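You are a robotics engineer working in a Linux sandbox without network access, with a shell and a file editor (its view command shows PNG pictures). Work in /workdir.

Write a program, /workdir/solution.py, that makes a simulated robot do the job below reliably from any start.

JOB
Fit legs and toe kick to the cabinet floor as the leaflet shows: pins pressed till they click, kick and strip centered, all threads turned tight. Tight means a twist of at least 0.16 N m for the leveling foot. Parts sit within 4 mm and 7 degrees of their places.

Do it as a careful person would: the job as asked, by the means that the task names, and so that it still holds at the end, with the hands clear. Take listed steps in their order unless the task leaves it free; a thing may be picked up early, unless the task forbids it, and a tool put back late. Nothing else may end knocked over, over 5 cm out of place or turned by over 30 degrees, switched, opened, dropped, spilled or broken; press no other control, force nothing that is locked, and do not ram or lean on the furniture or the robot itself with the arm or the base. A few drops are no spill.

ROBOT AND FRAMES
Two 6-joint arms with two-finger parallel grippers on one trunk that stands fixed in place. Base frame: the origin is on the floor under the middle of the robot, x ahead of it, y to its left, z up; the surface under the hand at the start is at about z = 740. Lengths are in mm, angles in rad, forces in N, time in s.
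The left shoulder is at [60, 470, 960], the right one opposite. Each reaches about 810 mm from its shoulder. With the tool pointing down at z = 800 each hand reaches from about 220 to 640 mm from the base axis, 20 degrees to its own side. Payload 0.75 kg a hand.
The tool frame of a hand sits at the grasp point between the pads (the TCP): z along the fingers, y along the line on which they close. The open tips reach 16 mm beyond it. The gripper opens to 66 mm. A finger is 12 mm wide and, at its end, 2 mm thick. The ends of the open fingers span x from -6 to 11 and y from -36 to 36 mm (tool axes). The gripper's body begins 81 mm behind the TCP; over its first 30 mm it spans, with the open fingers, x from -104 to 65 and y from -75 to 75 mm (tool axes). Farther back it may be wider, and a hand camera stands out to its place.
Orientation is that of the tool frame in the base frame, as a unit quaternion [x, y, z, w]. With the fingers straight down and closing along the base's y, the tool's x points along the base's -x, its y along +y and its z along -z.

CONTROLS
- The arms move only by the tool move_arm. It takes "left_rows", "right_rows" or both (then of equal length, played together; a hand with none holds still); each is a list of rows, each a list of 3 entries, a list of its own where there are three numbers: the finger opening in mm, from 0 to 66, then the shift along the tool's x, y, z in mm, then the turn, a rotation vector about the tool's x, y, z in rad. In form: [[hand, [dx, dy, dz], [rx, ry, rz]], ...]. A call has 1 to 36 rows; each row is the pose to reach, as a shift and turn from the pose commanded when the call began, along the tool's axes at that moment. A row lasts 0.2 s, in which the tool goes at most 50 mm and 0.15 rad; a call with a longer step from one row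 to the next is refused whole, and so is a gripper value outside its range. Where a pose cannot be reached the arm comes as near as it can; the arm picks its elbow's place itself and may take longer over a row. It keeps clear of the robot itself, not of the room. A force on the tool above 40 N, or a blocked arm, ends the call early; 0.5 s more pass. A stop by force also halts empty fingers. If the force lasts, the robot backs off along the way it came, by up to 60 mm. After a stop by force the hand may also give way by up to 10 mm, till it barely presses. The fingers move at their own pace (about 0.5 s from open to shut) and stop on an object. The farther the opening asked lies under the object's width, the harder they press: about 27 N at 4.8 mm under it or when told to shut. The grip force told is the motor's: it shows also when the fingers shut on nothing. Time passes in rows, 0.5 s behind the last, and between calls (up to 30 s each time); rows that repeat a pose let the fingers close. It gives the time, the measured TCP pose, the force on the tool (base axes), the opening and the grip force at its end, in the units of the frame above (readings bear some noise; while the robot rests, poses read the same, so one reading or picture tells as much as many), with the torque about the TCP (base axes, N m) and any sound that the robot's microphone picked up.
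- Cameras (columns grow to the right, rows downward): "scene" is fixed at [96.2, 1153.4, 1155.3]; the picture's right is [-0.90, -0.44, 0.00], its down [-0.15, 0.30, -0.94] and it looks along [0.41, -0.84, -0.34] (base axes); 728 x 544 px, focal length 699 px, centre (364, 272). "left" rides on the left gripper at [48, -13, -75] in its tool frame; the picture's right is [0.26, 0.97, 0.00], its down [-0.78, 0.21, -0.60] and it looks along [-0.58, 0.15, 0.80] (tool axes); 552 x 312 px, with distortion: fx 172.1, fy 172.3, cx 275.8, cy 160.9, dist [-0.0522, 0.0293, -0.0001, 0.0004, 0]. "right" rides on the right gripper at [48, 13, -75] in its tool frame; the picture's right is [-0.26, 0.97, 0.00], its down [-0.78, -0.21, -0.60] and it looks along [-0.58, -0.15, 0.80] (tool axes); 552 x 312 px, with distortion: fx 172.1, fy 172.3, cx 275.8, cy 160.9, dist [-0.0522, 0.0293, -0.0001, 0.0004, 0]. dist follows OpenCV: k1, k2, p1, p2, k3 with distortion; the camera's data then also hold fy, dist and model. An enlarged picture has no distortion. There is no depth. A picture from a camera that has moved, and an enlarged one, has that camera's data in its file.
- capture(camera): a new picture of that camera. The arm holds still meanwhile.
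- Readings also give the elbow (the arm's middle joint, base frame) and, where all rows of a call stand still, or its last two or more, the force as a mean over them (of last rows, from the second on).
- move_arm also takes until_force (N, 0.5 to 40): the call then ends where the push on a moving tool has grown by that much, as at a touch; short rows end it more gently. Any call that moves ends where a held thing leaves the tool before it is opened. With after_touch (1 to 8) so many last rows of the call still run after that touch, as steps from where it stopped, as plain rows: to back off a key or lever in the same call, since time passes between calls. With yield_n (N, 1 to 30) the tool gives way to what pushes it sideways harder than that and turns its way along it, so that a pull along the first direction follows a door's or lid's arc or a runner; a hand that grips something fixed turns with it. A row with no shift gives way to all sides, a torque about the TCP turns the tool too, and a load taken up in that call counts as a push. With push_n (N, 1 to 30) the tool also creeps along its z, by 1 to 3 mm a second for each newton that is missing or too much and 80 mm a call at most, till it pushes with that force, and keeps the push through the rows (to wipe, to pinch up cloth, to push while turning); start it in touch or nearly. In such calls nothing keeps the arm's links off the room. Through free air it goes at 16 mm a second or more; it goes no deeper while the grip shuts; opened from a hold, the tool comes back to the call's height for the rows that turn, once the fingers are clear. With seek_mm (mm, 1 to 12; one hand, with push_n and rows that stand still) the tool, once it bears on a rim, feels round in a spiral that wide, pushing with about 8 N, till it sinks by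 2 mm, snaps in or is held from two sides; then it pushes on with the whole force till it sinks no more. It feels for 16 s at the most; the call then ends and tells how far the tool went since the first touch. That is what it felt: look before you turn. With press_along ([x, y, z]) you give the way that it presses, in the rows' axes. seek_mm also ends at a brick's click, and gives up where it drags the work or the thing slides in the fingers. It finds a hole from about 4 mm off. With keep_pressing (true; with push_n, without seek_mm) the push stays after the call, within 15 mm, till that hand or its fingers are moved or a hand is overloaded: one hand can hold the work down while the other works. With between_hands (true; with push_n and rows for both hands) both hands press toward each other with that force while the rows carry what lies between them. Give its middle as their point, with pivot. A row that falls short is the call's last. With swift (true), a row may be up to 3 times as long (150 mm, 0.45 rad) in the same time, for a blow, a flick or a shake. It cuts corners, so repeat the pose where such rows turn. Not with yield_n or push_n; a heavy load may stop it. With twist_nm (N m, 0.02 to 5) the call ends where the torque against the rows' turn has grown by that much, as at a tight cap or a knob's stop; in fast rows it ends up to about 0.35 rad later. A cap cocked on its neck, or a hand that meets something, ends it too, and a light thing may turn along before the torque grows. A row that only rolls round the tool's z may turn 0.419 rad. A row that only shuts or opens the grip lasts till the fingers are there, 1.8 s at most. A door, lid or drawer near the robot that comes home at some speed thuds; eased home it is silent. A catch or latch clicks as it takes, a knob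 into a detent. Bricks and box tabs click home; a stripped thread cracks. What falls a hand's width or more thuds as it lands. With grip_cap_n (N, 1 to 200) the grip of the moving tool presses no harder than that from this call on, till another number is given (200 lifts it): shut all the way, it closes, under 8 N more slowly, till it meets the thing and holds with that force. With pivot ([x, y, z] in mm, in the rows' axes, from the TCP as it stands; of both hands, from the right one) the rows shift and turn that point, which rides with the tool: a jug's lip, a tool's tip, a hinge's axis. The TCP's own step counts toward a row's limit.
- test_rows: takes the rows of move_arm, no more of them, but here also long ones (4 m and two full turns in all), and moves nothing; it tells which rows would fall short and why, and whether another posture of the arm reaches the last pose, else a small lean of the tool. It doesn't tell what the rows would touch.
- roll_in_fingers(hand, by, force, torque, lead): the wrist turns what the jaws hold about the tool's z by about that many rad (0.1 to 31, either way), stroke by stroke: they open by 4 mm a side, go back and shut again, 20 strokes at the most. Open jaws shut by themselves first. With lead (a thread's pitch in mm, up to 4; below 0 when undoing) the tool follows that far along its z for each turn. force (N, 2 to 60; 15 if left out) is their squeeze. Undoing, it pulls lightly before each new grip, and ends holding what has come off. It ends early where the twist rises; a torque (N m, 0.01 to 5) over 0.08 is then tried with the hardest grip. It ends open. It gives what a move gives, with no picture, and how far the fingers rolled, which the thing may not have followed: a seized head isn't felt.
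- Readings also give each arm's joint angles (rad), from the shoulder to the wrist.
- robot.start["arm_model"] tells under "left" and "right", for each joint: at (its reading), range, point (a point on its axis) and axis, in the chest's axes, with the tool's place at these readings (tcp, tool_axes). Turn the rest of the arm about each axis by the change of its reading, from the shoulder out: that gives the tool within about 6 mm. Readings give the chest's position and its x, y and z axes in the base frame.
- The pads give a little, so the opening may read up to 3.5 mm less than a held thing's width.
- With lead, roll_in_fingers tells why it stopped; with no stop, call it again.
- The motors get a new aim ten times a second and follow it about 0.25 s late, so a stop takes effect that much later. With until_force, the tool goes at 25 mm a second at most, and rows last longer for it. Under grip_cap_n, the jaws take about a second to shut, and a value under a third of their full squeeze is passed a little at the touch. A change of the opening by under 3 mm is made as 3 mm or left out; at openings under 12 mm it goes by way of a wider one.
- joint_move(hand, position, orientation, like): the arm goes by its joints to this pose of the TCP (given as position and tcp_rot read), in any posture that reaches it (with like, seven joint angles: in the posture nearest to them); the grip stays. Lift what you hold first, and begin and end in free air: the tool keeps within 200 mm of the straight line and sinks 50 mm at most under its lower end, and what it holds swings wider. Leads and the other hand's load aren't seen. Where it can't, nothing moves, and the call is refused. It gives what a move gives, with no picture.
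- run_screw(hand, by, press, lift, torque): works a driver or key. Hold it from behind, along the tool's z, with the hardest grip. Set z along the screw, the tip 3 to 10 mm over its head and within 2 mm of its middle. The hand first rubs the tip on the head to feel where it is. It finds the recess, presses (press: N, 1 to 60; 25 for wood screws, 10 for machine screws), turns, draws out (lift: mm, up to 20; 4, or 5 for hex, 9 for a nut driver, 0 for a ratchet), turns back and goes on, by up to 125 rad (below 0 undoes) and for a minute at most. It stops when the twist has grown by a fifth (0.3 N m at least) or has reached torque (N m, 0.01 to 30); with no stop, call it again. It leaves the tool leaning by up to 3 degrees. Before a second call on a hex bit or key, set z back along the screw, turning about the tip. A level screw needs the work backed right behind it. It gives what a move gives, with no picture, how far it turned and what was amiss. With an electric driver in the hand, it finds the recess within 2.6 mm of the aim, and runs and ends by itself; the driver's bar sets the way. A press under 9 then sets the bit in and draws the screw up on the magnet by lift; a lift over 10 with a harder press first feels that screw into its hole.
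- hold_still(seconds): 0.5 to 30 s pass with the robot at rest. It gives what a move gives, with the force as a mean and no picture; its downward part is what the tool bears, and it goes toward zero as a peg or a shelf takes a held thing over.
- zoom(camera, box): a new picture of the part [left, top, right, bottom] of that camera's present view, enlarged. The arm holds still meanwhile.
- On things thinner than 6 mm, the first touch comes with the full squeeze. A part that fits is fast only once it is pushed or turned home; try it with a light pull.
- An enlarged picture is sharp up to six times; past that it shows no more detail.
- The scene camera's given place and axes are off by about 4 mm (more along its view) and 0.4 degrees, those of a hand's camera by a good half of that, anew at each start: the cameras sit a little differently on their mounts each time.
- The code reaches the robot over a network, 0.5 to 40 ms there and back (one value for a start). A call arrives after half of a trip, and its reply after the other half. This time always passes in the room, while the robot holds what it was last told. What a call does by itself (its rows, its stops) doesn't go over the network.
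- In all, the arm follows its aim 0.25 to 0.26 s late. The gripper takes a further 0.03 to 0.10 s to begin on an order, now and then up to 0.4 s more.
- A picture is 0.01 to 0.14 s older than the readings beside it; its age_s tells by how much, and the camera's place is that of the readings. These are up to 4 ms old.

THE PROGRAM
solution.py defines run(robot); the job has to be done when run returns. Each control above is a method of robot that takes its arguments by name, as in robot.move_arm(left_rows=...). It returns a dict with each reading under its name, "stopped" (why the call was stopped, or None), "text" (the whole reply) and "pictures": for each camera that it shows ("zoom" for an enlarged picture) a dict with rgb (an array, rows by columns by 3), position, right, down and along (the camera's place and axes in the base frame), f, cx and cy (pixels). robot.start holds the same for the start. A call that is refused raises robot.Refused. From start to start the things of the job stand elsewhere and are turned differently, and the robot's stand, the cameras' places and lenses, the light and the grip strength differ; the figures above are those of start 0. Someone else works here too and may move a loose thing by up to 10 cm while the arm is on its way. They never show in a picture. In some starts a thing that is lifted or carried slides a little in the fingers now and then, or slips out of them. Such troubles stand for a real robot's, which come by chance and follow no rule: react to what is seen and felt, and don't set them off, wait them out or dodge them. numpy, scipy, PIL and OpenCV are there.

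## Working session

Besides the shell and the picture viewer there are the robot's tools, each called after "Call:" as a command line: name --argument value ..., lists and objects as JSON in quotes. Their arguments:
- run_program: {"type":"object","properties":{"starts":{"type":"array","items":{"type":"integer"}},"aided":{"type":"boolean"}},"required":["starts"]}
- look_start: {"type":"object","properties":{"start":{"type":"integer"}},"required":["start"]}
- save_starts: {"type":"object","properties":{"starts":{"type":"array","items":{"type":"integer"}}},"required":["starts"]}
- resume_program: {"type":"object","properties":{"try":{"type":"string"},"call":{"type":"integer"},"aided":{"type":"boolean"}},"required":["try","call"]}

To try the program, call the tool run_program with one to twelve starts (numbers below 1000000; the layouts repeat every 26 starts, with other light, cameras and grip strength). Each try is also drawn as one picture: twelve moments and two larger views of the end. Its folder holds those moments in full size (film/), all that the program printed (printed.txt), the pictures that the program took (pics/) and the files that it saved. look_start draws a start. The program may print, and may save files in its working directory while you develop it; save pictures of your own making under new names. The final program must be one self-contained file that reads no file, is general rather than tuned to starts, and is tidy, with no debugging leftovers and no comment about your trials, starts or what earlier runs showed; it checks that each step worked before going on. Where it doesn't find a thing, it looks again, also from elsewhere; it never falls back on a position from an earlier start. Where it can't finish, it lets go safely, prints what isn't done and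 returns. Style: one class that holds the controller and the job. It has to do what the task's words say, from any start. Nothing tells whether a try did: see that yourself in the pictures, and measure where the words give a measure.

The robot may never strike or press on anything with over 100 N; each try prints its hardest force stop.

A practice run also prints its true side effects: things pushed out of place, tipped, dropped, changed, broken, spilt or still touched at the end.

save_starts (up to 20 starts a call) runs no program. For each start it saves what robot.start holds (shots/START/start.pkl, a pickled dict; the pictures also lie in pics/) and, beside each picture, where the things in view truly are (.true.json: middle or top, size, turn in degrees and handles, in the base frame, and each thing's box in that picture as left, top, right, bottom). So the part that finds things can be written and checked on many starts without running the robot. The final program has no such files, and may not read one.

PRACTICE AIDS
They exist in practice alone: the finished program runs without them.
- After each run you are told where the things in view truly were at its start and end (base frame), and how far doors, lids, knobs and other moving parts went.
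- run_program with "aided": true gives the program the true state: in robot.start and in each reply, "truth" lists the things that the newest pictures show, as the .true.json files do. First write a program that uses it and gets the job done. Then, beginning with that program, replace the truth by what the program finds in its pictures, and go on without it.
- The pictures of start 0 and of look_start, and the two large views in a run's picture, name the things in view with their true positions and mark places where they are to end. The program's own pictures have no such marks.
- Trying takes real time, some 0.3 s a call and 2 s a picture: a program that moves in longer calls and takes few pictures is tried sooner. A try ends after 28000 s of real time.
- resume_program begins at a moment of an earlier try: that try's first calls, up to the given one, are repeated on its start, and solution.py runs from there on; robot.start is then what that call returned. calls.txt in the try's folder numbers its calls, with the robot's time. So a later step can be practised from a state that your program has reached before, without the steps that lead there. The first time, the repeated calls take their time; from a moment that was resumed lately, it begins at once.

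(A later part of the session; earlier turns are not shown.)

```bash
cd /workdir; cat src/a_geom.py src/b_model.py src/f_arm.py
```

```text
"""Fit legs, clips, feet, toe kick and sealing strip to a cabinet floor panel with two arms."""
from functools import lru_cache
from types import SimpleNamespace as Record

import cv2
import numpy as np
from scipy.optimize import least_squares
from scipy.spatial import ConvexHull
from scipy.spatial.transform import Rotation

PI = np.pi
DEG = PI / 180
EX, EY, EZ = np.eye(3)


# ---------------------------------------------------------------- rigid frames

def turn(vector):
    return cv2.Rodrigues(np.asarray(vector, float))[0]


def rotvec(R):
    return Rotation.from_matrix(R[:3, :3]).as_rotvec()


def frame(p=(0, 0, 0), R=None):
    T = np.eye(4)
    T[:3, 3] = p
    if R is not None:
        T[:3, :3] = R
    return T


def inv(T):
    return frame(-T[:3, 3] @ T[:3, :3], T[:3, :3].T)


def apply(T, P):
    return np.asarray(P) @ T[:3, :3].T + T[:3, 3]


def moved(T, shift):
    return frame(T[:3, 3] + shift, T[:3, :3])


def nudged(T, x):
    """T shifted by x[:3] and turned about its origin by x[3:], both in the outer axes."""
    return frame(T[:3, 3] + x[:3], turn(x[3:]) @ T[:3, :3])


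def gap(A, B):
    """The nudge that takes B to A."""
    return np.r_[A[:3, 3] - B[:3, 3], rotvec(A[:3, :3] @ B[:3, :3].T)]


def unit(v):
    v = np.asarray(v, float)
    return v / np.maximum(np.linalg.norm(v, axis=-1, keepdims=True), 1e-9)


def norm(v):
    return float(np.linalg.norm(v))


def skew(v):
    return np.cross(np.eye(3), v)


def angle_between(a, b):
    return float(np.arccos(np.clip(unit(a) @ unit(b), -1, 1)))


def aligning(a, b):
    """The least rotation that takes direction a to direction b."""
    return turn(unit(np.cross(a, b)) * angle_between(a, b))


def heading(T):
    return float(np.arctan2(T[1, 0], T[0, 0]))


def upright(T, z):
    """T set level at height z."""
    return frame([*T[:2, 3], z], turn(EZ * heading(T)))


def spread(mm, degrees, axes=np.eye(3), lever=(0, 0, 0)):
    """Covariance of a nudge, given along axes, with the turns about a point at lever from the origin."""
    M = np.kron(np.eye(2), axes)
    M[:3, 3:] = skew(lever) @ axes
    sigma = np.r_[np.broadcast_to(mm, 3), np.broadcast_to(degrees, 3) * DEG]
    return M @ np.diag(sigma ** 2) @ M.T


# ---------------------------------------------------------------- shapes

def shape(boxes=(), rods=(), wedges=(), rings=(), patches=(), step=1.5):
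    """Convex solids with sampled edges.

    boxes: x0, x1, y0, y1, z0, z1, edge radius. rods: x, y, z0, z1, radius, edge radius.
    wedges: two level rectangles x0, x1, y0, y1, z. rings: x, y, z, radius of a bore.
    patches: x0, x1, y0, y1, z of a label.
    """
    corners, edges = [], []

    def line(a, b, n1, n2, bevel, flat=False):
        count = max(1, round(norm(b - a) / step))
        for t in (np.arange(count) + .5) / count:
            edges.append([*(a + t * (b - a)), *unit(b - a), *n1, *n2, bevel, flat])

    def circle(x, y, z, radius, n1, side, bevel, flat=False):
        for a in np.linspace(0, 2 * PI, max(14, round(2 * PI * radius / step)), endpoint=False):
            out = np.array([np.cos(a), np.sin(a), 0])
            edges.append([*([x, y, z] + radius * out), *np.cross(EZ, out), *n1, *(side * out), bevel, flat])

    def face_normal(grid, axis, side):
        face = grid.take(side, axis)
        normal = unit(np.cross(face[1, 1] - face[0, 0], face[1, 0] - face[0, 1]))
        return normal * np.sign(normal @ (face.mean((0, 1)) - grid.mean((0, 1, 2))))

    for low, high, bevel in [((*b[:4], b[4]), (*b[:4], b[5]), b[6]) for b in boxes] + [(*w, 0) for w in wedges]:
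        grid = np.array([[[[r[i], r[2 + j], r[4]] for r in (low, high)] for j in (0, 1)] for i in (0, 1)], float)
        corners.append(grid.reshape(8, 3))
        for i, j in ((0, 1), (0, 2), (1, 2)):
            for si, sj in np.ndindex(2, 2):
                line(*grid.take(sj, j).take(si, i), face_normal(grid, i, si), face_normal(grid, j, sj), bevel)
    for x, y, z0, z1, radius, bevel in rods:
        a = np.linspace(0, 2 * PI, 16, endpoint=False)
        corners.append(np.array([[x + radius * np.cos(t), y + radius * np.sin(t), z] for t in a for z in (z0, z1)]))
        circle(x, y, z0, radius, -EZ, 1, bevel)
        circle(x, y, z1, radius, EZ, 1, bevel)
    for x, y, z, radius in rings:
        circle(x, y, z, radius, EZ, 0, 0, True)
    for x0, x1, y0, y1, z in patches:
        loop = np.array([[x0, y0, z], [x1, y0, z], [x1, y1, z], [x0, y1, z]], float)
        for a, b in zip(loop, np.roll(loop, 1, 0)):
            line(a, b, EZ, 0 * EZ, 0, True)
    planes = [np.unique(ConvexHull(c).equations.round(5), axis=0) for c in corners]
    points = np.vstack(corners)
    s = Record(corners=corners, planes=np.vstack(planes), first=np.cumsum([0] + [len(p) for p in planes[:-1]]),
               rods=rods, step=step, low=points.min(0), high=points.max(0), edges=np.reshape(edges, (-1, 14)))
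    s.middle, s.radius = (s.low + s.high) / 2, norm(s.high - s.low) / 2
    p, n1, n2 = s.edges[:, :3], s.edges[:, 6:9], s.edges[:, 9:12]
    filled = sum(distance(s, p + .3 * (a * n1 + b * n2)) < 0 for a in (-1, 1) for b in (-1, 1))
    s.edges[filled != 1, 12] = 0
    s.edges[filled == 3, 6:12] = 0
    s.edges = s.edges[(filled % 2 == 1) | (s.edges[:, 13] > 0)]
    return s


def distance(s, P):
    """Lower bound of the distance from points to a shape; below zero inside it."""
    return np.maximum.reduceat(P @ s.planes[:, :3].T + s.planes[:, 3], s.first, axis=1).min(1)


def hidden(s, P, eye, skin=.25):
    """Which points the shape hides from the eye (all in the shape's frame)."""
    height = P @ s.planes[:, :3].T + s.planes[:, 3] + skin
    rate = (eye - P) @ s.planes[:, :3].T
    t = -height / np.where(abs(rate) < 1e-9, 1e-9, rate)
    enter = np.maximum.reduceat(np.where(rate <= -1e-9, t, 0), s.first, axis=1)
    leave = np.minimum.reduceat(np.where(rate > -1e-9, t, 1), s.first, axis=1)
    return (np.maximum(enter, 0) < np.minimum(leave, 1)).any(1)


def outline(s, eye):
    """Points, tangents and weights of the edges that a shape shows to an eye in its own frame."""
    e = s.edges
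    P, D, n1, n2, bevel = e[:, :3], e[:, 3:6], e[:, 6:9], e[:, 9:12], e[:, 12:13]
    ray = unit(eye - P)
    f1, f2 = (n1 * ray).sum(1), (n2 * ray).sum(1)
    rim = f1 * f2 < 0
    side = unit(np.cross(D, ray))
    side *= np.sign((side * (n1 + n2)).sum(1))[:, None]
    P = P + bevel * (np.where(rim[:, None], side, unit(n1 + n2)) - n1 - n2)
    front = (np.maximum(f1, f2) > .02) | ~n1.any(1)
    weight = np.where(rim | (e[:, 13] > 0), 1, np.where(n1.any(1) & (e[:, 12] < .6), .5, .25))
    test, P, D, weight = [e[front, :3]], [P[front]], [D[front]], [weight[front]]
    for x, y, z0, z1, radius, bevel in s.rods:
        away = eye[:2] - [x, y]
        if norm(away) > 1.05 * radius:
            z = np.arange(z0 + bevel + .5, z1 - bevel, s.step)
            for a in np.arctan2(away[1], away[0]) + np.arccos(radius / norm(away)) * np.array([-1, 1]):
                P.append(np.c_[np.tile([x + radius * np.cos(a), y + radius * np.sin(a)], (len(z), 1)), z])
                test.append(P[-1])
                D.append(np.tile(EZ, (len(z), 1)))
                weight.append(np.ones(len(z)))
    seen = ~hidden(s, np.vstack(test), eye)
    return np.vstack(P)[seen], np.vstack(D)[seen], np.concatenate(weight)[seen]


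def tube(outer, inner, z0, z1, bevel=0):
    """The four walls of a square tube, by its half widths."""
    return [(-outer, outer, inner, outer, z0, z1, bevel), (-outer, outer, -outer, -inner, z0, z1, bevel),
            (inner, outer, -inner, inner, z0, z1, bevel), (-outer, -inner, -inner, inner, z0, z1, bevel)]


# ---------------------------------------------------------------- the things of the job

TABLE, TABLE_EDGE = 740., 230.
PANEL_TOP = TABLE + 18
CORNERS = [(x, y) for y in (55, -85) for x in (-150, 150)]
SOCKET_SEATS = [frame([x, y, 0], turn(EZ * PI * (x > 0))) for x, y in CORNERS]
# For each kind, in the leaflet's order: what it goes to, its seats in the panel's frame, how far above the seat
# it meets its opening, the height of the point that meets it, and the force that takes it down.
FITS = {
    'socket': Record(base='panel', seats=SOCKET_SEATS, entry=9., nose=-9., force=8.),
    'pin': Record(base='socket', seats=[T @ frame([44, 0, 4]) for T in SOCKET_SEATS], entry=14.3, nose=-14.3, force=6.),
    'leg': Record(base='socket', seats=[frame([x, y, 4]) for x, y in CORNERS], entry=22., nose=0., force=4.),
    'clip': Record(base='leg', seats=[frame([x, y, 26]) for x, y in CORNERS[:2]], entry=68., nose=0., force=4.),
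    'foot': Record(base='leg', seats=[frame([x, y, 94]) for x, y in CORNERS], entry=12., nose=0., force=3.),
    'kick': Record(base='panel', seats=[frame([0, 89.85, 29.2])], entry=24.8, nose=0., force=7.),
    'strip': Record(base='panel', seats=[frame([0, 89.85, 97.2])], entry=12., nose=0., force=7.),
}
LANES = {'kick': frame([0, 8, 0]), 'strip': frame([0, -30, 0])}
THREAD_PITCH, THREAD_TRAVEL = 2., 5.
BORES = [(side * x, row + y, 0, 3.9) for side in (-1, 1) for row in (55, -85)
         for x, y in ((162, 13), (162, -13), (124, 0), (106, 0))]
SHAPES = {
    'panel': shape([(-190, 190, -125, 125, -18, 0, 0)], rings=BORES, step=2.5,
                   patches=[(-65, 65, 53, 71, 0), (-55, 55, -40, 0, 0)]),
    'socket': shape([(-21, 56, -21, 21, 0, 4, .3), *tube(18.45, 14.45, 4, 26, .3)], rings=[(44, 0, 4, 4.6)],
                    rods=[(x, y, -9, 0, 3.4, .9) for x, y in ((-12, 13), (-12, -13), (26, 0))]),
    'pin': shape(rods=[(0, 0, 0, 14, 8, 1.5), (0, 0, -14.3, 0, 3.5, 1.9)], step=1),
    'leg': shape([(-14, 14, -14, 14, 0, 90, 1)], [(0, 0, 90, 102, 4.4, .5)]),
    'clip': shape([*tube(18.5, 14.45, 0, 24, .3), (-14, 14, 18.5, 28.5, 0, 28, .7),
                   (-14, 14, 28.5, 41.2, 0, 3.2, .2), (-14, 14, 41.2, 45.8, 0, 28, .7)]),
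    'foot': shape(rods=[(0, 0, 0, 16.3, 16.6, 0), (0, 0, 16.3, 24, 23, 1)]),
    'kick': shape([(-190, 190, -6, 6, 0, 80, 1)], step=3),
    'strip': shape([(-190, 190, -9.6, 9.6, 12, 16, .9), (-190, 190, 6.5, 9.6, 0, 12, .9),
                    (-190, 190, -9.6, -6.5, 0, 12, .9)], step=3),
    'block': shape([(-100, 100, -18, 18, 0, 20, 0)], rings=[(x, 0, 20, 4.2) for x in (-75, -25, 25, 75)], step=2.5),
    'stand': shape([(-80, 80, -17, 17, 0, 6, 0), (-80, 80, -17, -6.5, 6, 18, 0), (-80, 80, 6.5, 17, 6, 18, 0)], step=3),
    'leaflet': shape([(0, 3, -206, 206, 0, 295, 0)], step=4),
    'platform': shape([(-300, 172, -700, 700, 0, 835, 0)], [(60, y, 835, 990, 95, 0) for y in (-470, 470)], step=200),
}
LEAFLET_LEAN = turn(EY * 30 * DEG)
BODY = shape([(-30, 30, -77, 77, -108, -76, 0), (-115, -30, -25, 25, -140, -92, 0),
              (30, 65, -30, 30, -105, -68, 0), (-35, 35, -35, 35, -230, -108, 0)], step=14)
PAD_X = 3.
FINGER_TIP = np.array([PAD_X, 0, 16])


@lru_cache(None)
def fingers(opening, grow=0.):
    """Both fingers in the tool frame, thickened by grow."""
    def level(side, x0, x1, thick, z):
        return (PAD_X + x0 - grow, PAD_X + x1 + grow, *sorted(side * np.array([opening / 2, opening / 2 + thick + grow])), z)
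    return shape(wedges=[w for side in (-1, 1) for w in (
        (level(side, -22, 21, 25, -50), level(side, -5, 5, 2, 16 + grow)),
        (level(side, -26, 22, 26, -80), level(side, -22, 23, 26, -45)))], step=7)


def finger_tips(opening):
    tips = shape(wedges=[((PAD_X - 11, PAD_X + 12, *sorted(side * (opening / 2 + np.array([.8, 11.5]))), -14),
                          (PAD_X - 5, PAD_X + 5, *sorted(side * (opening / 2 + np.array([0, 1.7]))), 16))
                         for side in (-1, 1)], step=1)
    tips.edges = tips.edges[tips.edges[:, 2] > -6]
    return tips


def skin_points(s, spacing):
    """Points spread over the edges and faces of a shape."""
    points = [s.edges[:, :3], *s.corners]
    for c in s.corners:
        a, b = c[np.array(np.triu_indices(len(c), 1))[:, ::1 if len(c) == 8 else 5]]
        points += [a + t * (b - a) for t in np.linspace(0, 1, 2 + int(np.ptp(c, axis=0).max() / spacing))]
    points = np.vstack(points)
    return points[np.unique(np.round(points / spacing), axis=0, return_index=True)[1]]


@lru_cache(None)
def hand_points(opening):
    jaws = fingers(opening)
    return np.vstack([skin_points(BODY, 16), *BODY.corners, skin_points(jaws, 7), *jaws.corners])


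@lru_cache(None)
def part_points(kind):
    s = SHAPES[kind]
    return np.vstack([skin_points(s, 7 if s.radius < 100 else 12), *s.corners])


# ---------------------------------------------------------------- arm kinematics

SIDE = {'left': 1, 'right': -1}
OTHER = {'left': 'right', 'right': 'left'}
UPPER_ARM, FOREARM, HAND, ELBOW_SET = np.hypot(300, 59.55), 300., 199.8, np.arctan2(59.55, 300)
LOWEST_JOINTS = np.array([-2., -1.2, .33, -2.3, .25, -2.9])
HIGHEST_JOINTS = np.array([2., 1.21, 3., 2.3, 2.1, 2.9])
PLAY = np.array([2.7, 6.3, 7, 3, 3.5, 2.5]) / 1000
PLAY_UNDER_WEIGHT = np.array([0, .9, 0, 0, 0, 0]) / 1000
SAG = np.array([0, -2.3, -2.2, -12, -6, 0]) / 1000
STIFFNESS = np.array([55., 265, 250, 25, 90, 10])
MIDDLE_JOINTS = np.array([.6, .4, 1.5, 0, 1.2, .5])


def shoulder(hand):
    return np.array([60., 470. * SIDE[hand], 960.])


def chain(hand, q):
    """Tool pose, joint axes and points on them, for joint angles q."""
    mirror = -SIDE[hand]
    base = turn(EZ * mirror * q[0])
    arm = base @ turn(EY * (q[1] + q[2] - PI / 2))
    rolled = arm @ turn(EX * mirror * q[3])
    R = rolled @ turn(EY * q[4]) @ turn(EX * mirror * q[5]) @ turn(EY * PI / 2)
    root = shoulder(hand)
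    elbow = root + base @ [np.sin(q[1] + ELBOW_SET), 0, np.cos(q[1] + ELBOW_SET)] * UPPER_ARM
    wrist = elbow + arm[:, 0] * FOREARM
    axes = np.array([mirror * EZ, base[:, 1], base[:, 1], mirror * arm[:, 0], rolled[:, 1], mirror * R[:, 2]])
    return frame(wrist + R[:, 2] * HAND, R), axes, np.array([root, root, elbow, wrist, wrist, wrist])


def forward(hand, q):
    return chain(hand, q)[0]


def inverse(hand, T):
    """Joint angles for tool poses with the elbow up; beyond reach the arm is left stretched."""
    mirror = -SIDE[hand]
    x, y, z = np.moveaxis(T[..., :3, 3] - T[..., :3, 2] * HAND - shoulder(hand), -1, 0)
    d = np.clip(np.sqrt(x * x + y * y + z * z), 50, UPPER_ARM + FOREARM - 1e-6)
    swing = np.arctan2(y, x)
    rise = np.arccos((UPPER_ARM ** 2 + d * d - FOREARM ** 2) / (2 * UPPER_ARM * d))
    bend = np.arccos((d * d - UPPER_ARM ** 2 - FOREARM ** 2) / (2 * UPPER_ARM * FOREARM))
    q1, q2 = np.arctan2(np.hypot(x, y), z) - rise - ELBOW_SET, bend + ELBOW_SET
    c, s, cp, sp = np.cos(swing), np.sin(swing), np.sin(q1 + q2), -np.cos(q1 + q2)
    axes = np.moveaxis(np.array([[c * cp, s * cp, -sp], [-s, c, 0 * c], [c * sp, s * sp, cp]]), (0, 1), (-2, -1))
    M = axes @ T[..., :3, :3]
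    return np.stack([mirror * swing, q1, q2, mirror * np.arctan2(M[..., 1, 2], -M[..., 2, 2]),
                     np.arccos(np.clip(M[..., 0, 2], -1, 1)), mirror * np.arctan2(M[..., 0, 1], -M[..., 0, 0])], -1)


def weight_on(hand, q):
    """The torque of the arm's own weight on each joint, to scale."""
    T, axes, points = chain(hand, q)
    masses = ((points[1] + points[2]) / 2, (points[2] + points[3]) / 2, T[:3, 3] - 120 * T[:3, 2])
    return sum(((c - points)[:, 1::-1] * axes[:, :2] * [-1, 1]).sum(1) * (np.arange(6) <= last)
               for c, last in zip(masses, (1, 2, 4))) / 110


def joint_error(hand, q, error):
    """True minus read joint angles; error holds offsets, gains and sag under the arm's weight."""
    return error[:6] + error[6:12] * (q - MIDDLE_JOINTS) + error[12:18] * weight_on(hand, q)


def pointing(yaw, tilt=0., roll=0.):
    """Tool axes: fingers down, turned by yaw, their tips swung forward by tilt and to the left by roll."""
    return turn(EZ * yaw) @ turn(-EY * tilt) @ turn(EX * roll) @ np.diag([-1., 1, -1])


SWEEPS = {
    'left': [(560, 130), (680, 200), (760, 400), (730, 620), (650, 400), (610, 640), (530, 400), (490, 640),
             (410, 400), (380, 640), (300, 400), (290, 620)],
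    'right': [(560, 20), (680, -90), (670, -320), (550, -110), (550, -340), (430, -90), (430, -340), (310, -90), (310, -320)],
}


CLUTCH, TIGHT = 19., .3
Trouble = RuntimeError


class CabinetBase:
    """Controls both arms and does the job."""

    def __init__(self, robot):
        self.robot = robot
        self.mishaps = (Trouble, ValueError, robot.Refused)
        self.arms = {hand: Record(error=np.zeros(18), opening=66., held=None, white=None, trim=np.zeros(6),
                                  synced=False)
                     for hand in SIDE}
        self.things = [Record(kind='platform', T=frame(), fitted=False)]
        self.panel = None
        self.fitted = {}
        self.sightings = []
        self.vacant = []
        self.clicks = 0
        self.scene = lens_of(robot.start['pictures']['scene'])
        self.note(robot.start)
        for hand, arm in self.arms.items():
            arm.lens = lens_of(robot.start['pictures'][hand])
            arm.given_mount = inv(arm.read) @ arm.lens.given
            arm.mount = arm.finger_mount = arm.given_mount
            arm.command = arm.read

    # ------------------------------------------------------------ readings

    def note(self, reply):
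        self.clicks += any(word in reply.get('text', '').partition('heard')[2] for word in ('snap', 'click'))
        for hand, arm in self.arms.items():
            if hand + '_position' in reply:
                q = np.delete(reply[hand + '_joint angles'], 2)
                arm.read = frame(reply[hand + '_position'], forward(hand, q)[:3, :3])
                arm.q = inverse(hand, arm.read)
                arm.width = reply[hand + '_opening']
                arm.force = np.array(reply.get(hand + '_mean force', reply[hand + '_force']))
                arm.torque = np.array(reply[hand + '_wrist_torque'])
        return reply

    def pose_at(self, hand, q):
        """Where the tool truly is at read joint angles q."""
        return forward(hand, q + joint_error(hand, q, self.arms[hand].error))

    def tool(self, hand):
        return self.pose_at(hand, self.arms[hand].q)

    def joints_for(self, hand, T, slack=0.):
        """Joint readings that put the tool truly at T, or None where the arm can't."""
        true = inverse(hand, T)
        if ((true < LOWEST_JOINTS - .12) | (true > HIGHEST_JOINTS + .12)).any():
            return None
        error = self.arms[hand].error
        q = true - joint_error(hand, true - error[:6], error)
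        inside = (q > LOWEST_JOINTS - slack).all() and (q < HIGHEST_JOINTS + slack).all()
        return q if inside and true[2] > LOWEST_JOINTS[2] - slack else None

    # ------------------------------------------------------------ free space

    def clearance(self, points, skip=()):
        """How far points stay from the table and the known things, up to 40 mm."""
        least = min(40., points[:, 2].min() - TABLE)
        low, high = points.min(0) - least, points.max(0) + least
        carried = [arm.held.thing for arm in self.arms.values() if arm.held]
        for thing in self.things:
            s = SHAPES[thing.kind]
            middle = apply(thing.T, s.middle)
            reach = abs(thing.T[:3, :3]) @ (s.high - s.middle)
            if (middle + reach < low).any() or (middle - reach > high).any():
                continue
            near = points[(abs(points - middle) < reach + max(least, 0)).all(1)]
            if len(near) and not any(thing is other for other in (*skip, *carried)):
                least = min(least, distance(s, apply(inv(thing.T), near)).min())
        return least

    def bulk(self, hand, opening=None, held=True):
        """Points of the hand and what it holds, in the tool frame."""
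        arm = self.arms[hand]
        points = hand_points(2 * int(np.ceil((max(arm.opening, arm.width) if opening is None else opening) / 2)))
        if held and arm.held:
            points = np.vstack([points, apply(arm.held.T, part_points(arm.held.thing.kind))])
        return points

    def line(self, hand, A, B, step=25.):
        """Joint path on which the tool goes straight from A to B, or None."""
        way = gap(B, A)
        count = int(max(1, np.ceil(norm(way[:3]) / step), np.ceil(norm(way[3:]) / .12)))
        path = [self.joints_for(hand, nudged(A, way * k / count), .06) for k in range(1, count + 1)]
        return None if any(q is None for q in path) else path

    def raised(self, hand, T, height):
        """Joint path from T up to a height, drawing in where the arm is too short for that."""
        if height <= T[2, 3]:
            return []
        inward = unit((shoulder(hand) - T[:3, 3] + T[:3, 2] * HAND) * [1, 1, 0])
        paths = [self.line(hand, T, moved(T, EZ * (height - T[2, 3]) + inward * pull)) for pull in (0, 15, 30, 60, 100, -40)]
        return max((path for path in paths if path), key=lambda path: min(path[-1][2], .6), default=None)

    def route(self, hand, goal, skip=()):
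        """The lowest joint path to a tool pose that keeps clear of everything, or None."""
        start, q_start, q_goal = self.tool(hand), self.arms[hand].q, self.joints_for(hand, goal, .06)
        if q_goal is None:
            return None
        points = self.bulk(hand)
        ends = [(T[:3, 3], self.clearance(apply(T, points), skip) - 1.5) for T in (start, goal)]
        low = min(start[2, 3], goal[2, 3])
        for height in low + np.array([0, 25, 50, 80, 110, 150, 190, 240, 300]):
            up, down = self.raised(hand, start, height), self.raised(hand, goal, height)
            if up is None or down is None:
                continue
            a, b = [q_start, *up][-1], [q_goal, *down][-1]
            way = gap(forward(hand, b), forward(hand, a))
            count = int(max(1, norm(way[:3]) / 22, abs(b - a).sum() / .22))
            path = [*up, *(a + (b - a) * k / count for k in range(1, count + 1)), *[q_goal, *down][-2::-1]]
            for q in path:
                T = self.pose_at(hand, q)
                need = min(16, *(max(free, 0) + .05 * norm(T[:3, 3] - p) for p, free in ends))
                if self.clearance(apply(T, points), skip) < need:
                    break
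            else:
                return path
        return None

    # ------------------------------------------------------------ motion

    def send(self, hand, poses, **options):
        """Command poses (as the motors read them), one a row; tells whether the call ran through."""
        arm = self.arms[hand]
        steps = [inv(arm.command) @ T for T in poses]
        rows = [[float(arm.opening), s[:3, 3].tolist(), rotvec(s).tolist()] for s in steps]
        reply = self.note(self.robot.move_arm(**{hand + '_rows': rows}, **options))
        whole = not reply['stopped'] and 'out of reach' not in reply['text']
        arm.command, arm.synced = (poses[-1], arm.synced) if whole else (arm.read, False)
        arm.reply = reply
        return whole

    def lead(self, hand, q, direction=0.):
        """How far the joints' aims must lie ahead of q, against sag and against friction in a direction."""
        weight = weight_on(hand, q)
        return self.arms[hand].trim + SAG * weight + (PLAY + PLAY_UNDER_WEIGHT * abs(weight)) * direction

    def resync(self, hand):
        """Make the commanded pose, which no reading tells, a known one. The hand has to be in free air."""
        arm = self.arms[hand]
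        goal = forward(hand, arm.q + self.lead(hand, arm.q))
        self.note(self.robot.joint_move(hand=hand, position=goal[:3, 3].tolist(), like=np.insert(arm.q, 2, 0).tolist(),
                                        orientation=Rotation.from_matrix(goal[:3, :3]).as_quat().tolist()))
        arm.command, arm.synced = goal, True

    def follow(self, hand, path, pace=1., **options):
        """Run along a joint path, starting and ending gently."""
        arm = self.arms[hand]
        knots = np.array([inverse(hand, arm.command), *path])
        poses = [forward(hand, q) for q in knots]
        ways = np.array([gap(b, a) for a, b in zip(poses, poses[1:])])
        cost = np.maximum(np.linalg.norm(ways[:, :3], axis=1) / 44, np.linalg.norm(ways[:, 3:], axis=1) / .12)
        steps = abs(np.diff(knots, axis=0)).max(1) / np.interp(np.minimum(knots[1:, 2], knots[:-1, 2]), [.4, .9], [.06, .2])
        cost = np.r_[0, np.cumsum(np.maximum(cost, steps) + 1e-6)] / pace
        speeds = np.ones(int(np.ceil(cost[-1] + .9)))
        speeds[[0, -1]] = .55
        marks = np.cumsum(speeds) / speeds.sum() * cost[-1]
        rows = [forward(hand, [np.interp(m, cost, j) for j in knots.T]) for m in marks]
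        while rows:
            turned = [norm(rotvec(inv(arm.command) @ T)) for T in rows[:36]]
            count = next((k for k, a in enumerate(turned) if a > 2.7), len(turned))
            if not self.send(hand, rows[:count], **options):
                return False
            rows = rows[count:]
        return True

    def travel(self, hand, goal, skip=()):
        """Go to a pose through free air. Joint friction can read as a touch, so a stop is followed by a slower try."""
        arm = self.arms[hand]
        for pace in (.6 if arm.held else 1., .3):
            if not arm.synced:
                self.resync(hand)
            path = self.route(hand, goal, skip)
            if path is None:
                raise Trouble('no free way for the %s hand' % hand)
            arm.trim *= max(.3, 1 - norm(path[-1] - arm.q))
            if self.follow(hand, [q + self.lead(hand, q) for q in path], pace):
                return
            if arm.held and not self.grips(hand):
                break
        raise Trouble('the %s hand was stopped on its way' % hand)

    def grips(self, hand):
        """Whether the opening still is that of the part that was taken."""
        arm = self.arms[hand]
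        return -5 < arm.width - arm.held.hold.width < 2.5

    def set_fingers(self, hand, opening, **options):
        arm = self.arms[hand]
        arm.opening = float(np.clip(opening, 0, 66))
        self.send(hand, [arm.command], **options)

    def park(self, hand):
        goal = frame([300, 520 * SIDE[hand], 1010], pointing(0))
        if norm(self.tool(hand)[:3, 3] - goal[:3, 3]) > 30:
            self.travel(hand, goal)
```

```bash
cd /workdir; cat src/i_pick.py src/j_place.py
```

```text
    # ------------------------------------------------------------ fine motion

    def glide(self, hand, path, pace=.3, load=0., **options):
        """Follow a joint path with the aim led by what sag and friction hold back, and by load at its end."""
        lead = self.lead(hand, path[-1], np.clip((path[-1] - path[0]) / (.5 * PLAY), -1, 1))
        return self.follow(hand, [*(q + lead for q in path), path[-1] + lead + load], pace, **options)

    def slide_to(self, hand, goal, pace=.3, load=0., start=None):
        """Move the tool straight to a pose."""
        path = self.line(hand, self.tool(hand) if start is None else start, goal)
        if path is None:
            raise Trouble('the %s hand cannot reach its aim' % hand)
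        first = self.arms[hand].q if start is None else self.joints_for(hand, start, .1)
        if not self.glide(hand, [first, *path], pace, load):
            raise Trouble('the %s hand met something' % hand)
        return path[-1] - self.arms[hand].q

    def trace(self, hand, poses, pace, load=0., **options):
        """Go through close-set tool poses under a steady load; tells whether nothing stopped the hand."""
        path = [self.joints_for(hand, T, .1) for T in poses]
        if any(q is None for q in path):
            raise Trouble('the %s hand cannot reach its aim' % hand)
        lead = [self.lead(hand, q, np.clip((q - p) / PLAY, -1, 1)) for p, q in zip(path, path[1:])]
        return self.follow(hand, [q + ahead + load for q, ahead in zip(path, lead[:1] + lead)], pace, **options)

    def lower(self, hand, goal, lift=15., pace=.4):
        """Come down on a pose from lift above it, every joint moving, so that friction acts the same each time."""
        arm = self.arms[hand]
        q, top = self.joints_for(hand, goal, .08), self.joints_for(hand, moved(goal, EZ * lift), .15)
        if q is None or top is None:
            raise Trouble('the %s hand cannot reach its aim' % hand)
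        way = np.where(abs(q - top) < 2.5 * PLAY, 2.5 * PLAY * np.where(q - top < -.004, -1, 1), q - top)
        back, lead = self.lead(hand, q, np.sign(q - way - arm.q)), self.lead(hand, q, np.sign(way))
        if not self.follow(hand, [arm.q + back, q - way + back, q - way + lead, q + lead], pace):
            raise Trouble('the %s hand met something' % hand)
        return q - arm.q

    def learn(self, hand, short, share=1.):
        arm = self.arms[hand]
        arm.trim = np.clip(arm.trim + share * short, -.07, .07)

    def load(self, hand, force, point):
        """How far the joints' aims must lie ahead to press with force at a world point."""
        _, axes, pivots = chain(hand, self.arms[hand].q)
        return np.cross(axes, (point - pivots) / 1000) @ force / STIFFNESS

    def settle(self, hand, goal, point=FINGER_TIP, sideways=1., upright=1.5, tries=4):
        """Bring a point of the tool to where it belongs at goal, learning what the soft joints leave undone."""
        arm = self.arms[hand]
        free = max(arm.force[2], 4)
        for attempt in range(tries):
            short = self.lower(hand, goal) if attempt or self.tool(hand)[2, 3] < goal[2, 3] + 12 else self.slide_to(hand, goal, .4)
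            miss = apply(goal, point) - apply(self.tool(hand), point)
            if arm.force[2] > free + 8 and miss[2] < 0:
                break
            self.learn(hand, short, .8 if attempt < 2 else .5)
            if norm(miss[:2]) < sideways and abs(miss[2]) < upright:
                break
        return miss

    def hover(self, hand, goal, skip=()):
        """Travel to above a pose and come down on it."""
        above = moved(goal, EZ * 15)
        self.travel(hand, above if self.joints_for(hand, above, .06) is not None else goal, skip)
        self.learn(hand, self.lower(hand, goal, pace=.5))

    def rise(self, hand, height, pace=.5):
        path = self.raised(hand, self.tool(hand), self.tool(hand)[2, 3] + height)
        if not path or not self.glide(hand, [self.arms[hand].q, *path], pace):
            raise Trouble('the %s hand cannot rise' % hand)

    # ------------------------------------------------------------ picking

    def nearby(self, place, skip=()):
        """Screens of the things around a place."""
        skip = (*skip, *(arm.held.thing for arm in self.arms.values() if arm.held))
        return screens_of([t for t in self.things if not any(t is other for other in skip)
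                           and distance(SHAPES[t.kind], apply(inv(t.T), [place]))[0] < 110])

    def sight(self, hand, thing, T):
        """Look closely at a resting thing that should be at T."""
        s, tip = SHAPES[thing.kind], apply(self.tool(hand), FINGER_TIP)
        points = apply(T, part_points(thing.kind))
        view = self.look(hand, points[np.linalg.norm(points - tip, axis=1) < 260], 14)
        prior = spread([5, 5, 1.5], [.7, .7, 5], lever=apply(T, s.middle) - T[:3, 3])
        return fit(s, T, prior, [view], self.nearby(T[:3, 3], [thing]), view.f / 35)

    def sight_held(self, hand, view=None):
        """Measure how the part lies in the fingers, searching wider where it seems to have slid."""
        arm, held = self.arms[hand], self.arms[hand].held
        s, points = SHAPES[held.thing.kind], apply(held.T, part_points(held.thing.kind))
        if not self.grips(hand):
            raise Trouble('the %s has left the fingers' % held.thing.kind)

        def measure(view, T):
            own = Record(**{**vars(view), 'T': arm.mount, 'screens': [(fingers(view.width, .7), frame())]})
            return fit(s, T, spread([2, .5, 2], [.8, 3, .8], lever=held.hold.pinch - T[:3, 3]), [own], (), view.f / 60)

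        near = apply(self.tool(hand), points[np.linalg.norm(points, axis=1) < 130])
        found = measure(view or self.look(hand, near, 8), held.T)
        if found.score < max(.45, .8 * held.score):
            view, pinch = self.look(hand, near, 20), frame(held.hold.pinch)
            found = max((measure(view, pinch @ frame([x, 0, z], turn(EY * a * DEG)) @ inv(pinch) @ held.T)
                         for x in (0, -6, 6) for z in (0, 5, 10) for a in (0, -10, 10)), key=lambda found: found.score)
        if found.score < .45:
            raise Trouble('the %s does not lie in the fingers as it should' % held.thing.kind)
        held.T, held.score = found.T, found.score

    def pick(self, move):
        """Take a part with the planned hold; tells whether it was where it was thought to be."""
        hand, hold, thing = move.hand, move.hold, move.thing
        arm, tool = self.arms[hand], move.source @ move.stance
        self.park(OTHER[hand])
        arm.opening = min(66., move.opening + 12)
        top = apply(move.source, part_points(thing.kind))[:, 2].max()
        self.hover(hand, moved(tool, EZ * max(top + 18 - apply(tool, FINGER_TIP)[2], 35)))
        found = self.sight(hand, thing, move.source)
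        if not credible(thing.kind, found):
            self.vacant.append(Record(kind=thing.kind, T=thing.T))
            self.rediscover(thing, middle_of(thing))
            return False
        thing.T = found.T
        arm.opening = move.opening
        self.settle(hand, found.T @ move.stance, hold.pinch, 1.5, 2., 3)
        grip = inv(self.tool(hand)) @ found.T @ move.stance @ hold.T
        grip[1, 3] -= apply(grip, hold.point)[1]
        arm.held = Record(thing=thing, hold=hold, T=grip, score=0., source=found.T)
        self.set_fingers(hand, 0, grip_cap_n=200)
        if not self.grips(hand):
            raise Trouble('the fingers missed the %s' % thing.kind)
        self.rise(hand, 30, .35)
        self.sight_held(hand)
        return True

    # ------------------------------------------------------------ placing

    def carried(self, hand):
        """Where the held part is."""
        return self.tool(hand) @ self.arms[hand].held.T

    def lookout(self, hand, target, above, focus):
        """A tool pose near above from which the target shows well around focus, past the held part."""
        arm, s = self.arms[hand], SHAPES[target.kind]
        points, others, best = self.bulk(hand), self.nearby(focus, [target]), (-1, None)
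        for up, out, count in ((0, 0, 1), (5, 25, 6), (10, 50, 8), (45, 50, 8)):
            for angle in np.arange(count) * 2 * PI / count:
                T = moved(above, [out * np.cos(angle), out * np.sin(angle), up])
                if self.joints_for(hand, moved(T, EZ * 15)) is None or self.clearance(apply(T, points)) < 6:
                    continue
                view = Record(T=T @ arm.mount, f=arm.lens.f * 3, centre=arm.lens.centre * 3, size=arm.lens.size * 3,
                              screens=[(fingers(int(arm.width), 1.5), T), (SHAPES[arm.held.thing.kind], T @ arm.held.T)])
                P, _, weight = visible_edges(view, s, target.T, others)
                worth = weight @ np.exp(-(np.linalg.norm(P - focus, axis=1) / 45) ** 2) * (1 - out / 250 - up / 200)
                best = max(best, (worth, T), key=lambda pair: pair[0])
        return above if best[1] is None else best[1]

    def sight_target(self, hand, target, focus):
        """Measure the held part and the thing that it goes to in one picture; None where that isn't seen."""
        held = self.arms[hand].held
        radius = 150 if held.thing.kind in BARS else 50
        own = apply(self.carried(hand), part_points(held.thing.kind))
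        own = own[np.linalg.norm(own - self.tool(hand)[:3, 3], axis=1) < 110]
        theirs = apply(target.T, part_points(target.kind))
        view = self.look(hand, np.vstack([own, focus, theirs[np.linalg.norm(theirs - focus, axis=1) < radius]]), 6)
        self.sight_held(hand, view)
        screens = [(SHAPES[held.thing.kind], self.carried(hand)), *self.nearby(focus, [target])]
        lean = 1. if target.kind in ('leg', 'clip', 'kick') else .25
        prior = spread([2.5, 2.5, .7], [lean, lean, 1.2], lever=focus - target.T[:3, 3])
        found = fit(SHAPES[target.kind], target.T, prior, [view], screens, view.f / 45)
        return found.T if found.score > .45 else None

    def aim(self, hand, target, place, above, focus):
        """Find the target from near above, a pose of the held part; all are given in the panel's frame.

        Returns where the panel is, going by the target, whose own place on it is place.
        """
        for _ in range(3):
            spot = apply(self.panel.T, focus)
            self.hover(hand, self.lookout(hand, target, self.panel.T @ above @ inv(self.arms[hand].held.T), spot))
            T = self.sight_target(hand, target, spot)
            if T is not None:
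                return T @ inv(place)
            self.follow_panel(hand)
        raise Trouble('the %s was not seen where it should be' % target.kind)

    def sight_across(self, hand, target, T, nose):
        """Correct how the held part lies to the target, which is at T, by the fixed camera's side view."""
        arm = self.arms[hand]
        held, now = arm.held, self.carried(hand)
        own, theirs, point = SHAPES[held.thing.kind], SHAPES[target.kind], apply(now, nose)
        points = np.vstack([apply(now, part_points(held.thing.kind)), apply(T, part_points(target.kind))])
        view = self.look_across(points[np.linalg.norm(points - point, axis=1) < 110], 12)
        others = screens_of(t for t in self.things if t is not target and t is not held.thing)
        found = fit(theirs, T, spread(3, .2, lever=point - T[:3, 3]), [view], others + [(own, now)], 12)
        if found.score < .55 or found.seen < 40:
            return
        view.T = T @ inv(found.T) @ view.T
        ray = aligning(EZ, point - apply(self.tool(hand), arm.mount[:3, 3]))
        prior = spread([.6, .6, 1.6], .35, ray, point - now[:3, 3])
        found = fit(own, now, prior, [view], others + [(theirs, T)], 7)
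        if found.score > .55:
            held.T = inv(self.tool(hand)) @ found.T

    def peck(self, hand, seat, entry, nose, aside):
        """Try once to dip the held part's nose into its opening, which it meets entry above its seat."""
        back = inv(self.arms[hand].held.T)
        touch, dip = (moved(seat, aside + seat[:3, 2] * (entry - depth)) @ back for depth in (2, 6))
        self.lower(hand, touch, 17, .3)
        miss = apply(touch @ inv(back), nose) - apply(self.carried(hand), nose)
        self.slide_to(hand, dip, .2, start=touch)
        height = (apply(self.carried(hand), nose) - apply(seat, nose)) @ seat[:3, 2]
        if height < entry - 3:
            return True
        self.rise(hand, 8, .3)
        self.learn(hand, inverse(hand, moved(touch, miss * [1, 1, 0])) - inverse(hand, touch), .5)
        return False

    def enter(self, hand, target, place, way):
        """Bring the held part into its opening and down to place, in the panel's frame; returns that seat."""
        held, nose, entry = self.arms[hand].held, EZ * way.nose, way.entry
        base = inv(self.panel.T) @ target.T
        for attempt in range(4):
            panel = self.aim(hand, target, base, moved(place, EZ * (entry + 20)), apply(place, nose + EZ * entry))
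            seat = panel @ place
            self.travel(hand, moved(seat, EZ * (entry + 20)) @ inv(held.T))
            self.settle(hand, moved(seat, EZ * (entry + 5)) @ inv(held.T), apply(held.T, nose), .9, 2.5, 2)
            if attempt % 2 == 0:
                self.sight_across(hand, target, panel @ base, nose)
            for k in range(4):
                aside = turn(EZ * (attempt + k * 2 * PI / 3)) @ EX * (.6 * (attempt + 1) if k else 0)
                if self.peck(hand, seat, entry, nose, aside):
                    if entry < 20 or self.sink(hand, seat, entry - 13, 2) < 4:
                        return seat
                    self.rise(hand, 12, .3)
        raise Trouble('the %s did not go in' % held.thing.kind)

    def hook(self, hand, target, place, way):
        """Hook the held bar into what takes it and press it down to place, in the panel's frame; returns that seat."""
        held, entry = self.arms[hand].held, way.entry
        kind, base = held.thing.kind, inv(self.panel.T) @ target.T
        for attempt in range(4):
            seat = self.aim(hand, target, base, moved(place, EZ * (entry + 25)), place[:3, 3]) @ place
            wide = (1, 1.5, .6, 1.2)[attempt]

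            def tool_at(lean, aside, height):
                return seat @ hooked(kind, lean, aside, height) @ inv(held.T)

            def height():
                return apply(inv(seat) @ self.carried(hand), BARS[kind].edge)[2]

            self.hover(hand, tool_at(1, wide, entry + 20))
            self.settle(hand, tool_at(1, wide, entry + 7), apply(held.T, BARS[kind].edge), 1., 2.5, 2)
            down = self.load(hand, -3 * EZ, seat[:3, 3] + entry * EZ)
            self.slide_to(hand, tool_at(1, wide, entry - 3), .15, down)
            touch = height()
            over = self.load(hand, -2 * np.sign(BARS[kind].aside) * seat[:3, 1], seat[:3, 3] + entry * EZ)
            if (self.trace(hand, [tool_at(1, aside, entry - 3) for aside in (wide, 0, -.5)], .08, down + over)
                    and self.trace(hand, [tool_at(k / 4, -.5, entry - 8 + 1.25 * k) for k in range(4, -1, -1)], .2, down + over)
                    and touch - height() > 3.5):
                self.shift(hand, seat, max(height() - 3, 3))
                self.sink(hand, seat, 0, way.force)
                if touch - height() > entry - 7:
                    return seat
            self.rise(hand, entry + 15 - height(), .3)
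        raise Trouble('the %s did not go in' % kind)

    def sink(self, hand, seat, level, force):
        """Take the held part down to a level above its seat and press on it; returns how far it stays above that."""
        held, up = self.arms[hand].held, seat[:3, 2]
        now = self.carried(hand)
        self.slide_to(hand, moved(now, up * (level - (now - seat)[:3, 3] @ up)) @ inv(held.T), .25,
                      self.load(hand, -force * up, apply(self.tool(hand), held.hold.pinch)))
        return (self.carried(hand) - seat)[:3, 3] @ up - level

    def relax(self, hand):
        """Stop pressing, without moving."""
        arm = self.arms[hand]
        self.follow(hand, [arm.q + self.lead(hand, arm.q)], .4)

    def release(self, hand, slack=10.):
        arm = self.arms[hand]
        self.relax(hand)
        thing = arm.held.thing
        thing.T = self.carried(hand)
        self.set_fingers(hand, max(arm.width, arm.held.hold.width) + slack)
        arm.held = None
        top = apply(thing.T, part_points(thing.kind))[:, 2].max()
        self.rise(hand, max(30, top + 14 - apply(self.tool(hand), FINGER_TIP)[2]))

    def put_down(self, hand, goal):
        """Set the held part down on a free place."""
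        held = self.arms[hand].held
        self.hover(hand, moved(goal, EZ * 14) @ inv(held.T))
        self.slide_to(hand, goal @ inv(held.T), .2, self.load(hand, -4 * EZ, goal[:3, 3]))
        self.release(hand, 14)
        held.thing.T = moved(goal, (held.thing.T - goal)[:3, 3] * [1, 1, 0])

    # ------------------------------------------------------------ checking and finishing

    def confirm(self, hand, thing, seat):
        """Check by sight that a part stands at its seat, looking from the side if need be."""
        found = self.sight(hand, thing, seat)
        for yaw in (-1., 0.):
            if found.score < .5 or norm(gap(found.T, seat)[:3]) > 3.5:
                self.overlook(hand, apply(seat, SHAPES[thing.kind].middle), 210, yaw * SIDE[hand])
                found = self.sight(hand, thing, seat)
        if found.score < .5 or norm(gap(found.T, seat)[:3]) > 5:
            raise Trouble('the %s is not at its place' % thing.kind)
        return found.T

    def press(self, pin, seat):
        """Press on a pin's head with the shut fingers, harder and harder, till it clicks; tells whether it did."""
        top, clicks = apply(seat, 14 * EZ), self.clicks
        hand, tool = self.easiest([frame(top, pointing(yaw, tilt)) @ frame(-FINGER_TIP)
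                                   for yaw in np.arange(12) * PI / 6 for tilt in (0, .2, .4)], 0, [pin])
        self.park(OTHER[hand])
        self.arms[hand].opening = 0.
        self.hover(hand, moved(tool, EZ * 30))
        found = self.sight(hand, pin, seat)
        if found.score > .5:
            tool = moved(tool, (found.T - seat)[:3, 3] * [1, 1, 0])
        self.settle(hand, moved(tool, EZ * 7), tries=2)
        for force in (13, 19, 25, 31):
            path = [self.arms[hand].q, self.joints_for(hand, tool, .1)]
            if not self.glide(hand, path, .2, self.load(hand, -force * EZ, top)) or self.clicks > clicks:
                break
        self.rise(hand, 30)
        if self.clicks == clicks and found.score > .5:
            raise Trouble('a pin did not click')
        return self.clicks > clicks

    def sight_bar(self, bar):
        """Measure where a seated bar lies on the panel; tells whether it was seen there."""
        s, place = SHAPES[bar.kind], inv(self.panel.T) @ bar.T
        others = screens_of(t for t in self.fitted.values() if t is not bar)
        leans = [frame([0, y, 0], turn(-EX * a * DEG)) for y, a in (((0, 0), (0, 3), (0, 6), (0, -3)) if bar.kind == 'kick'
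                                                                    else ((0, 0), (3, 0), (-3, 0)))]
        for end, yaw in ((-1, 0.), (1, 0.), (-1, -.6), (1, -.6)):
            aim = apply(self.panel.T, [125 * end, 40, 60])
            hand = 'left' if aim[1] > 0 else 'right'
            self.park(OTHER[hand])
            self.arms[hand].opening = 0.
            view = self.overlook(hand, aim, 270, yaw * SIDE[hand])
            if view is None:
                continue
            panel = fit(SHAPES['panel'], self.panel.T, spread([4, 4, 1], .4), [view],
                        others + [(s, bar.T @ lean) for lean in leans], 8)
            prior = spread([.3, 1.5, 1], [2.5, .15, .3], panel.T[:3, :3])
            found = max((fit(s, panel.T @ place @ lean, prior, [view], others, 4) for lean in leans), key=lambda f: f.score)
            length = end_of(view, bar.kind, found.T, end)
            if min(panel.score, found.score) > .5 and length:
                bar.T = self.panel.T @ inv(panel.T) @ found.T @ frame([end * (length - s.high[0]), 0, 0])
                return True
        return False

    def centre(self, bar):
        """Slide a bar along its seat till it is in the middle; tells whether it was in its seat."""
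        for _ in range(6):
            if not self.sight_bar(bar):
                return False
            off = (inv(self.panel.T) @ bar.T)[0, 3]
            if abs(off) < 1.4:
                return True
            seat = bar.T @ frame([-off, 0, 0])
            move = self.plan(bar, twins(bar.kind, seat), 20, False)
            if move is None:
                break
            hand, hold, arm = move.hand, move.hold, self.arms[move.hand]
            tool = move.source @ move.stance
            self.park(OTHER[hand])
            arm.opening = hold.width + 18
            self.hover(hand, moved(tool, EZ * 45))
            self.settle(hand, tool, hold.pinch, 1., 1.5, 3)
            arm.held = Record(thing=bar, hold=hold, T=inv(self.tool(hand)) @ bar.T, score=0., source=bar.T)
            self.set_fingers(hand, 0, grip_cap_n=200)
            self.shift(hand, seat, 4)
            self.sink(hand, seat, 0, 3)
            self.release(hand)
            bar.T = seat
        raise Trouble('the %s could not be centred' % bar.kind)

    def shift(self, hand, seat, level):
        """Bring the held bar to the middle of its seat, at a level above it."""
        goal = seat @ frame(EZ * level)
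        for _ in range(3):
            short = self.slide_to(hand, goal @ inv(self.arms[hand].held.T), .15)
            if abs((goal - self.carried(hand))[:3, 3] @ seat[:3, 0]) < .6:
                break
            self.learn(hand, short, .7)
```

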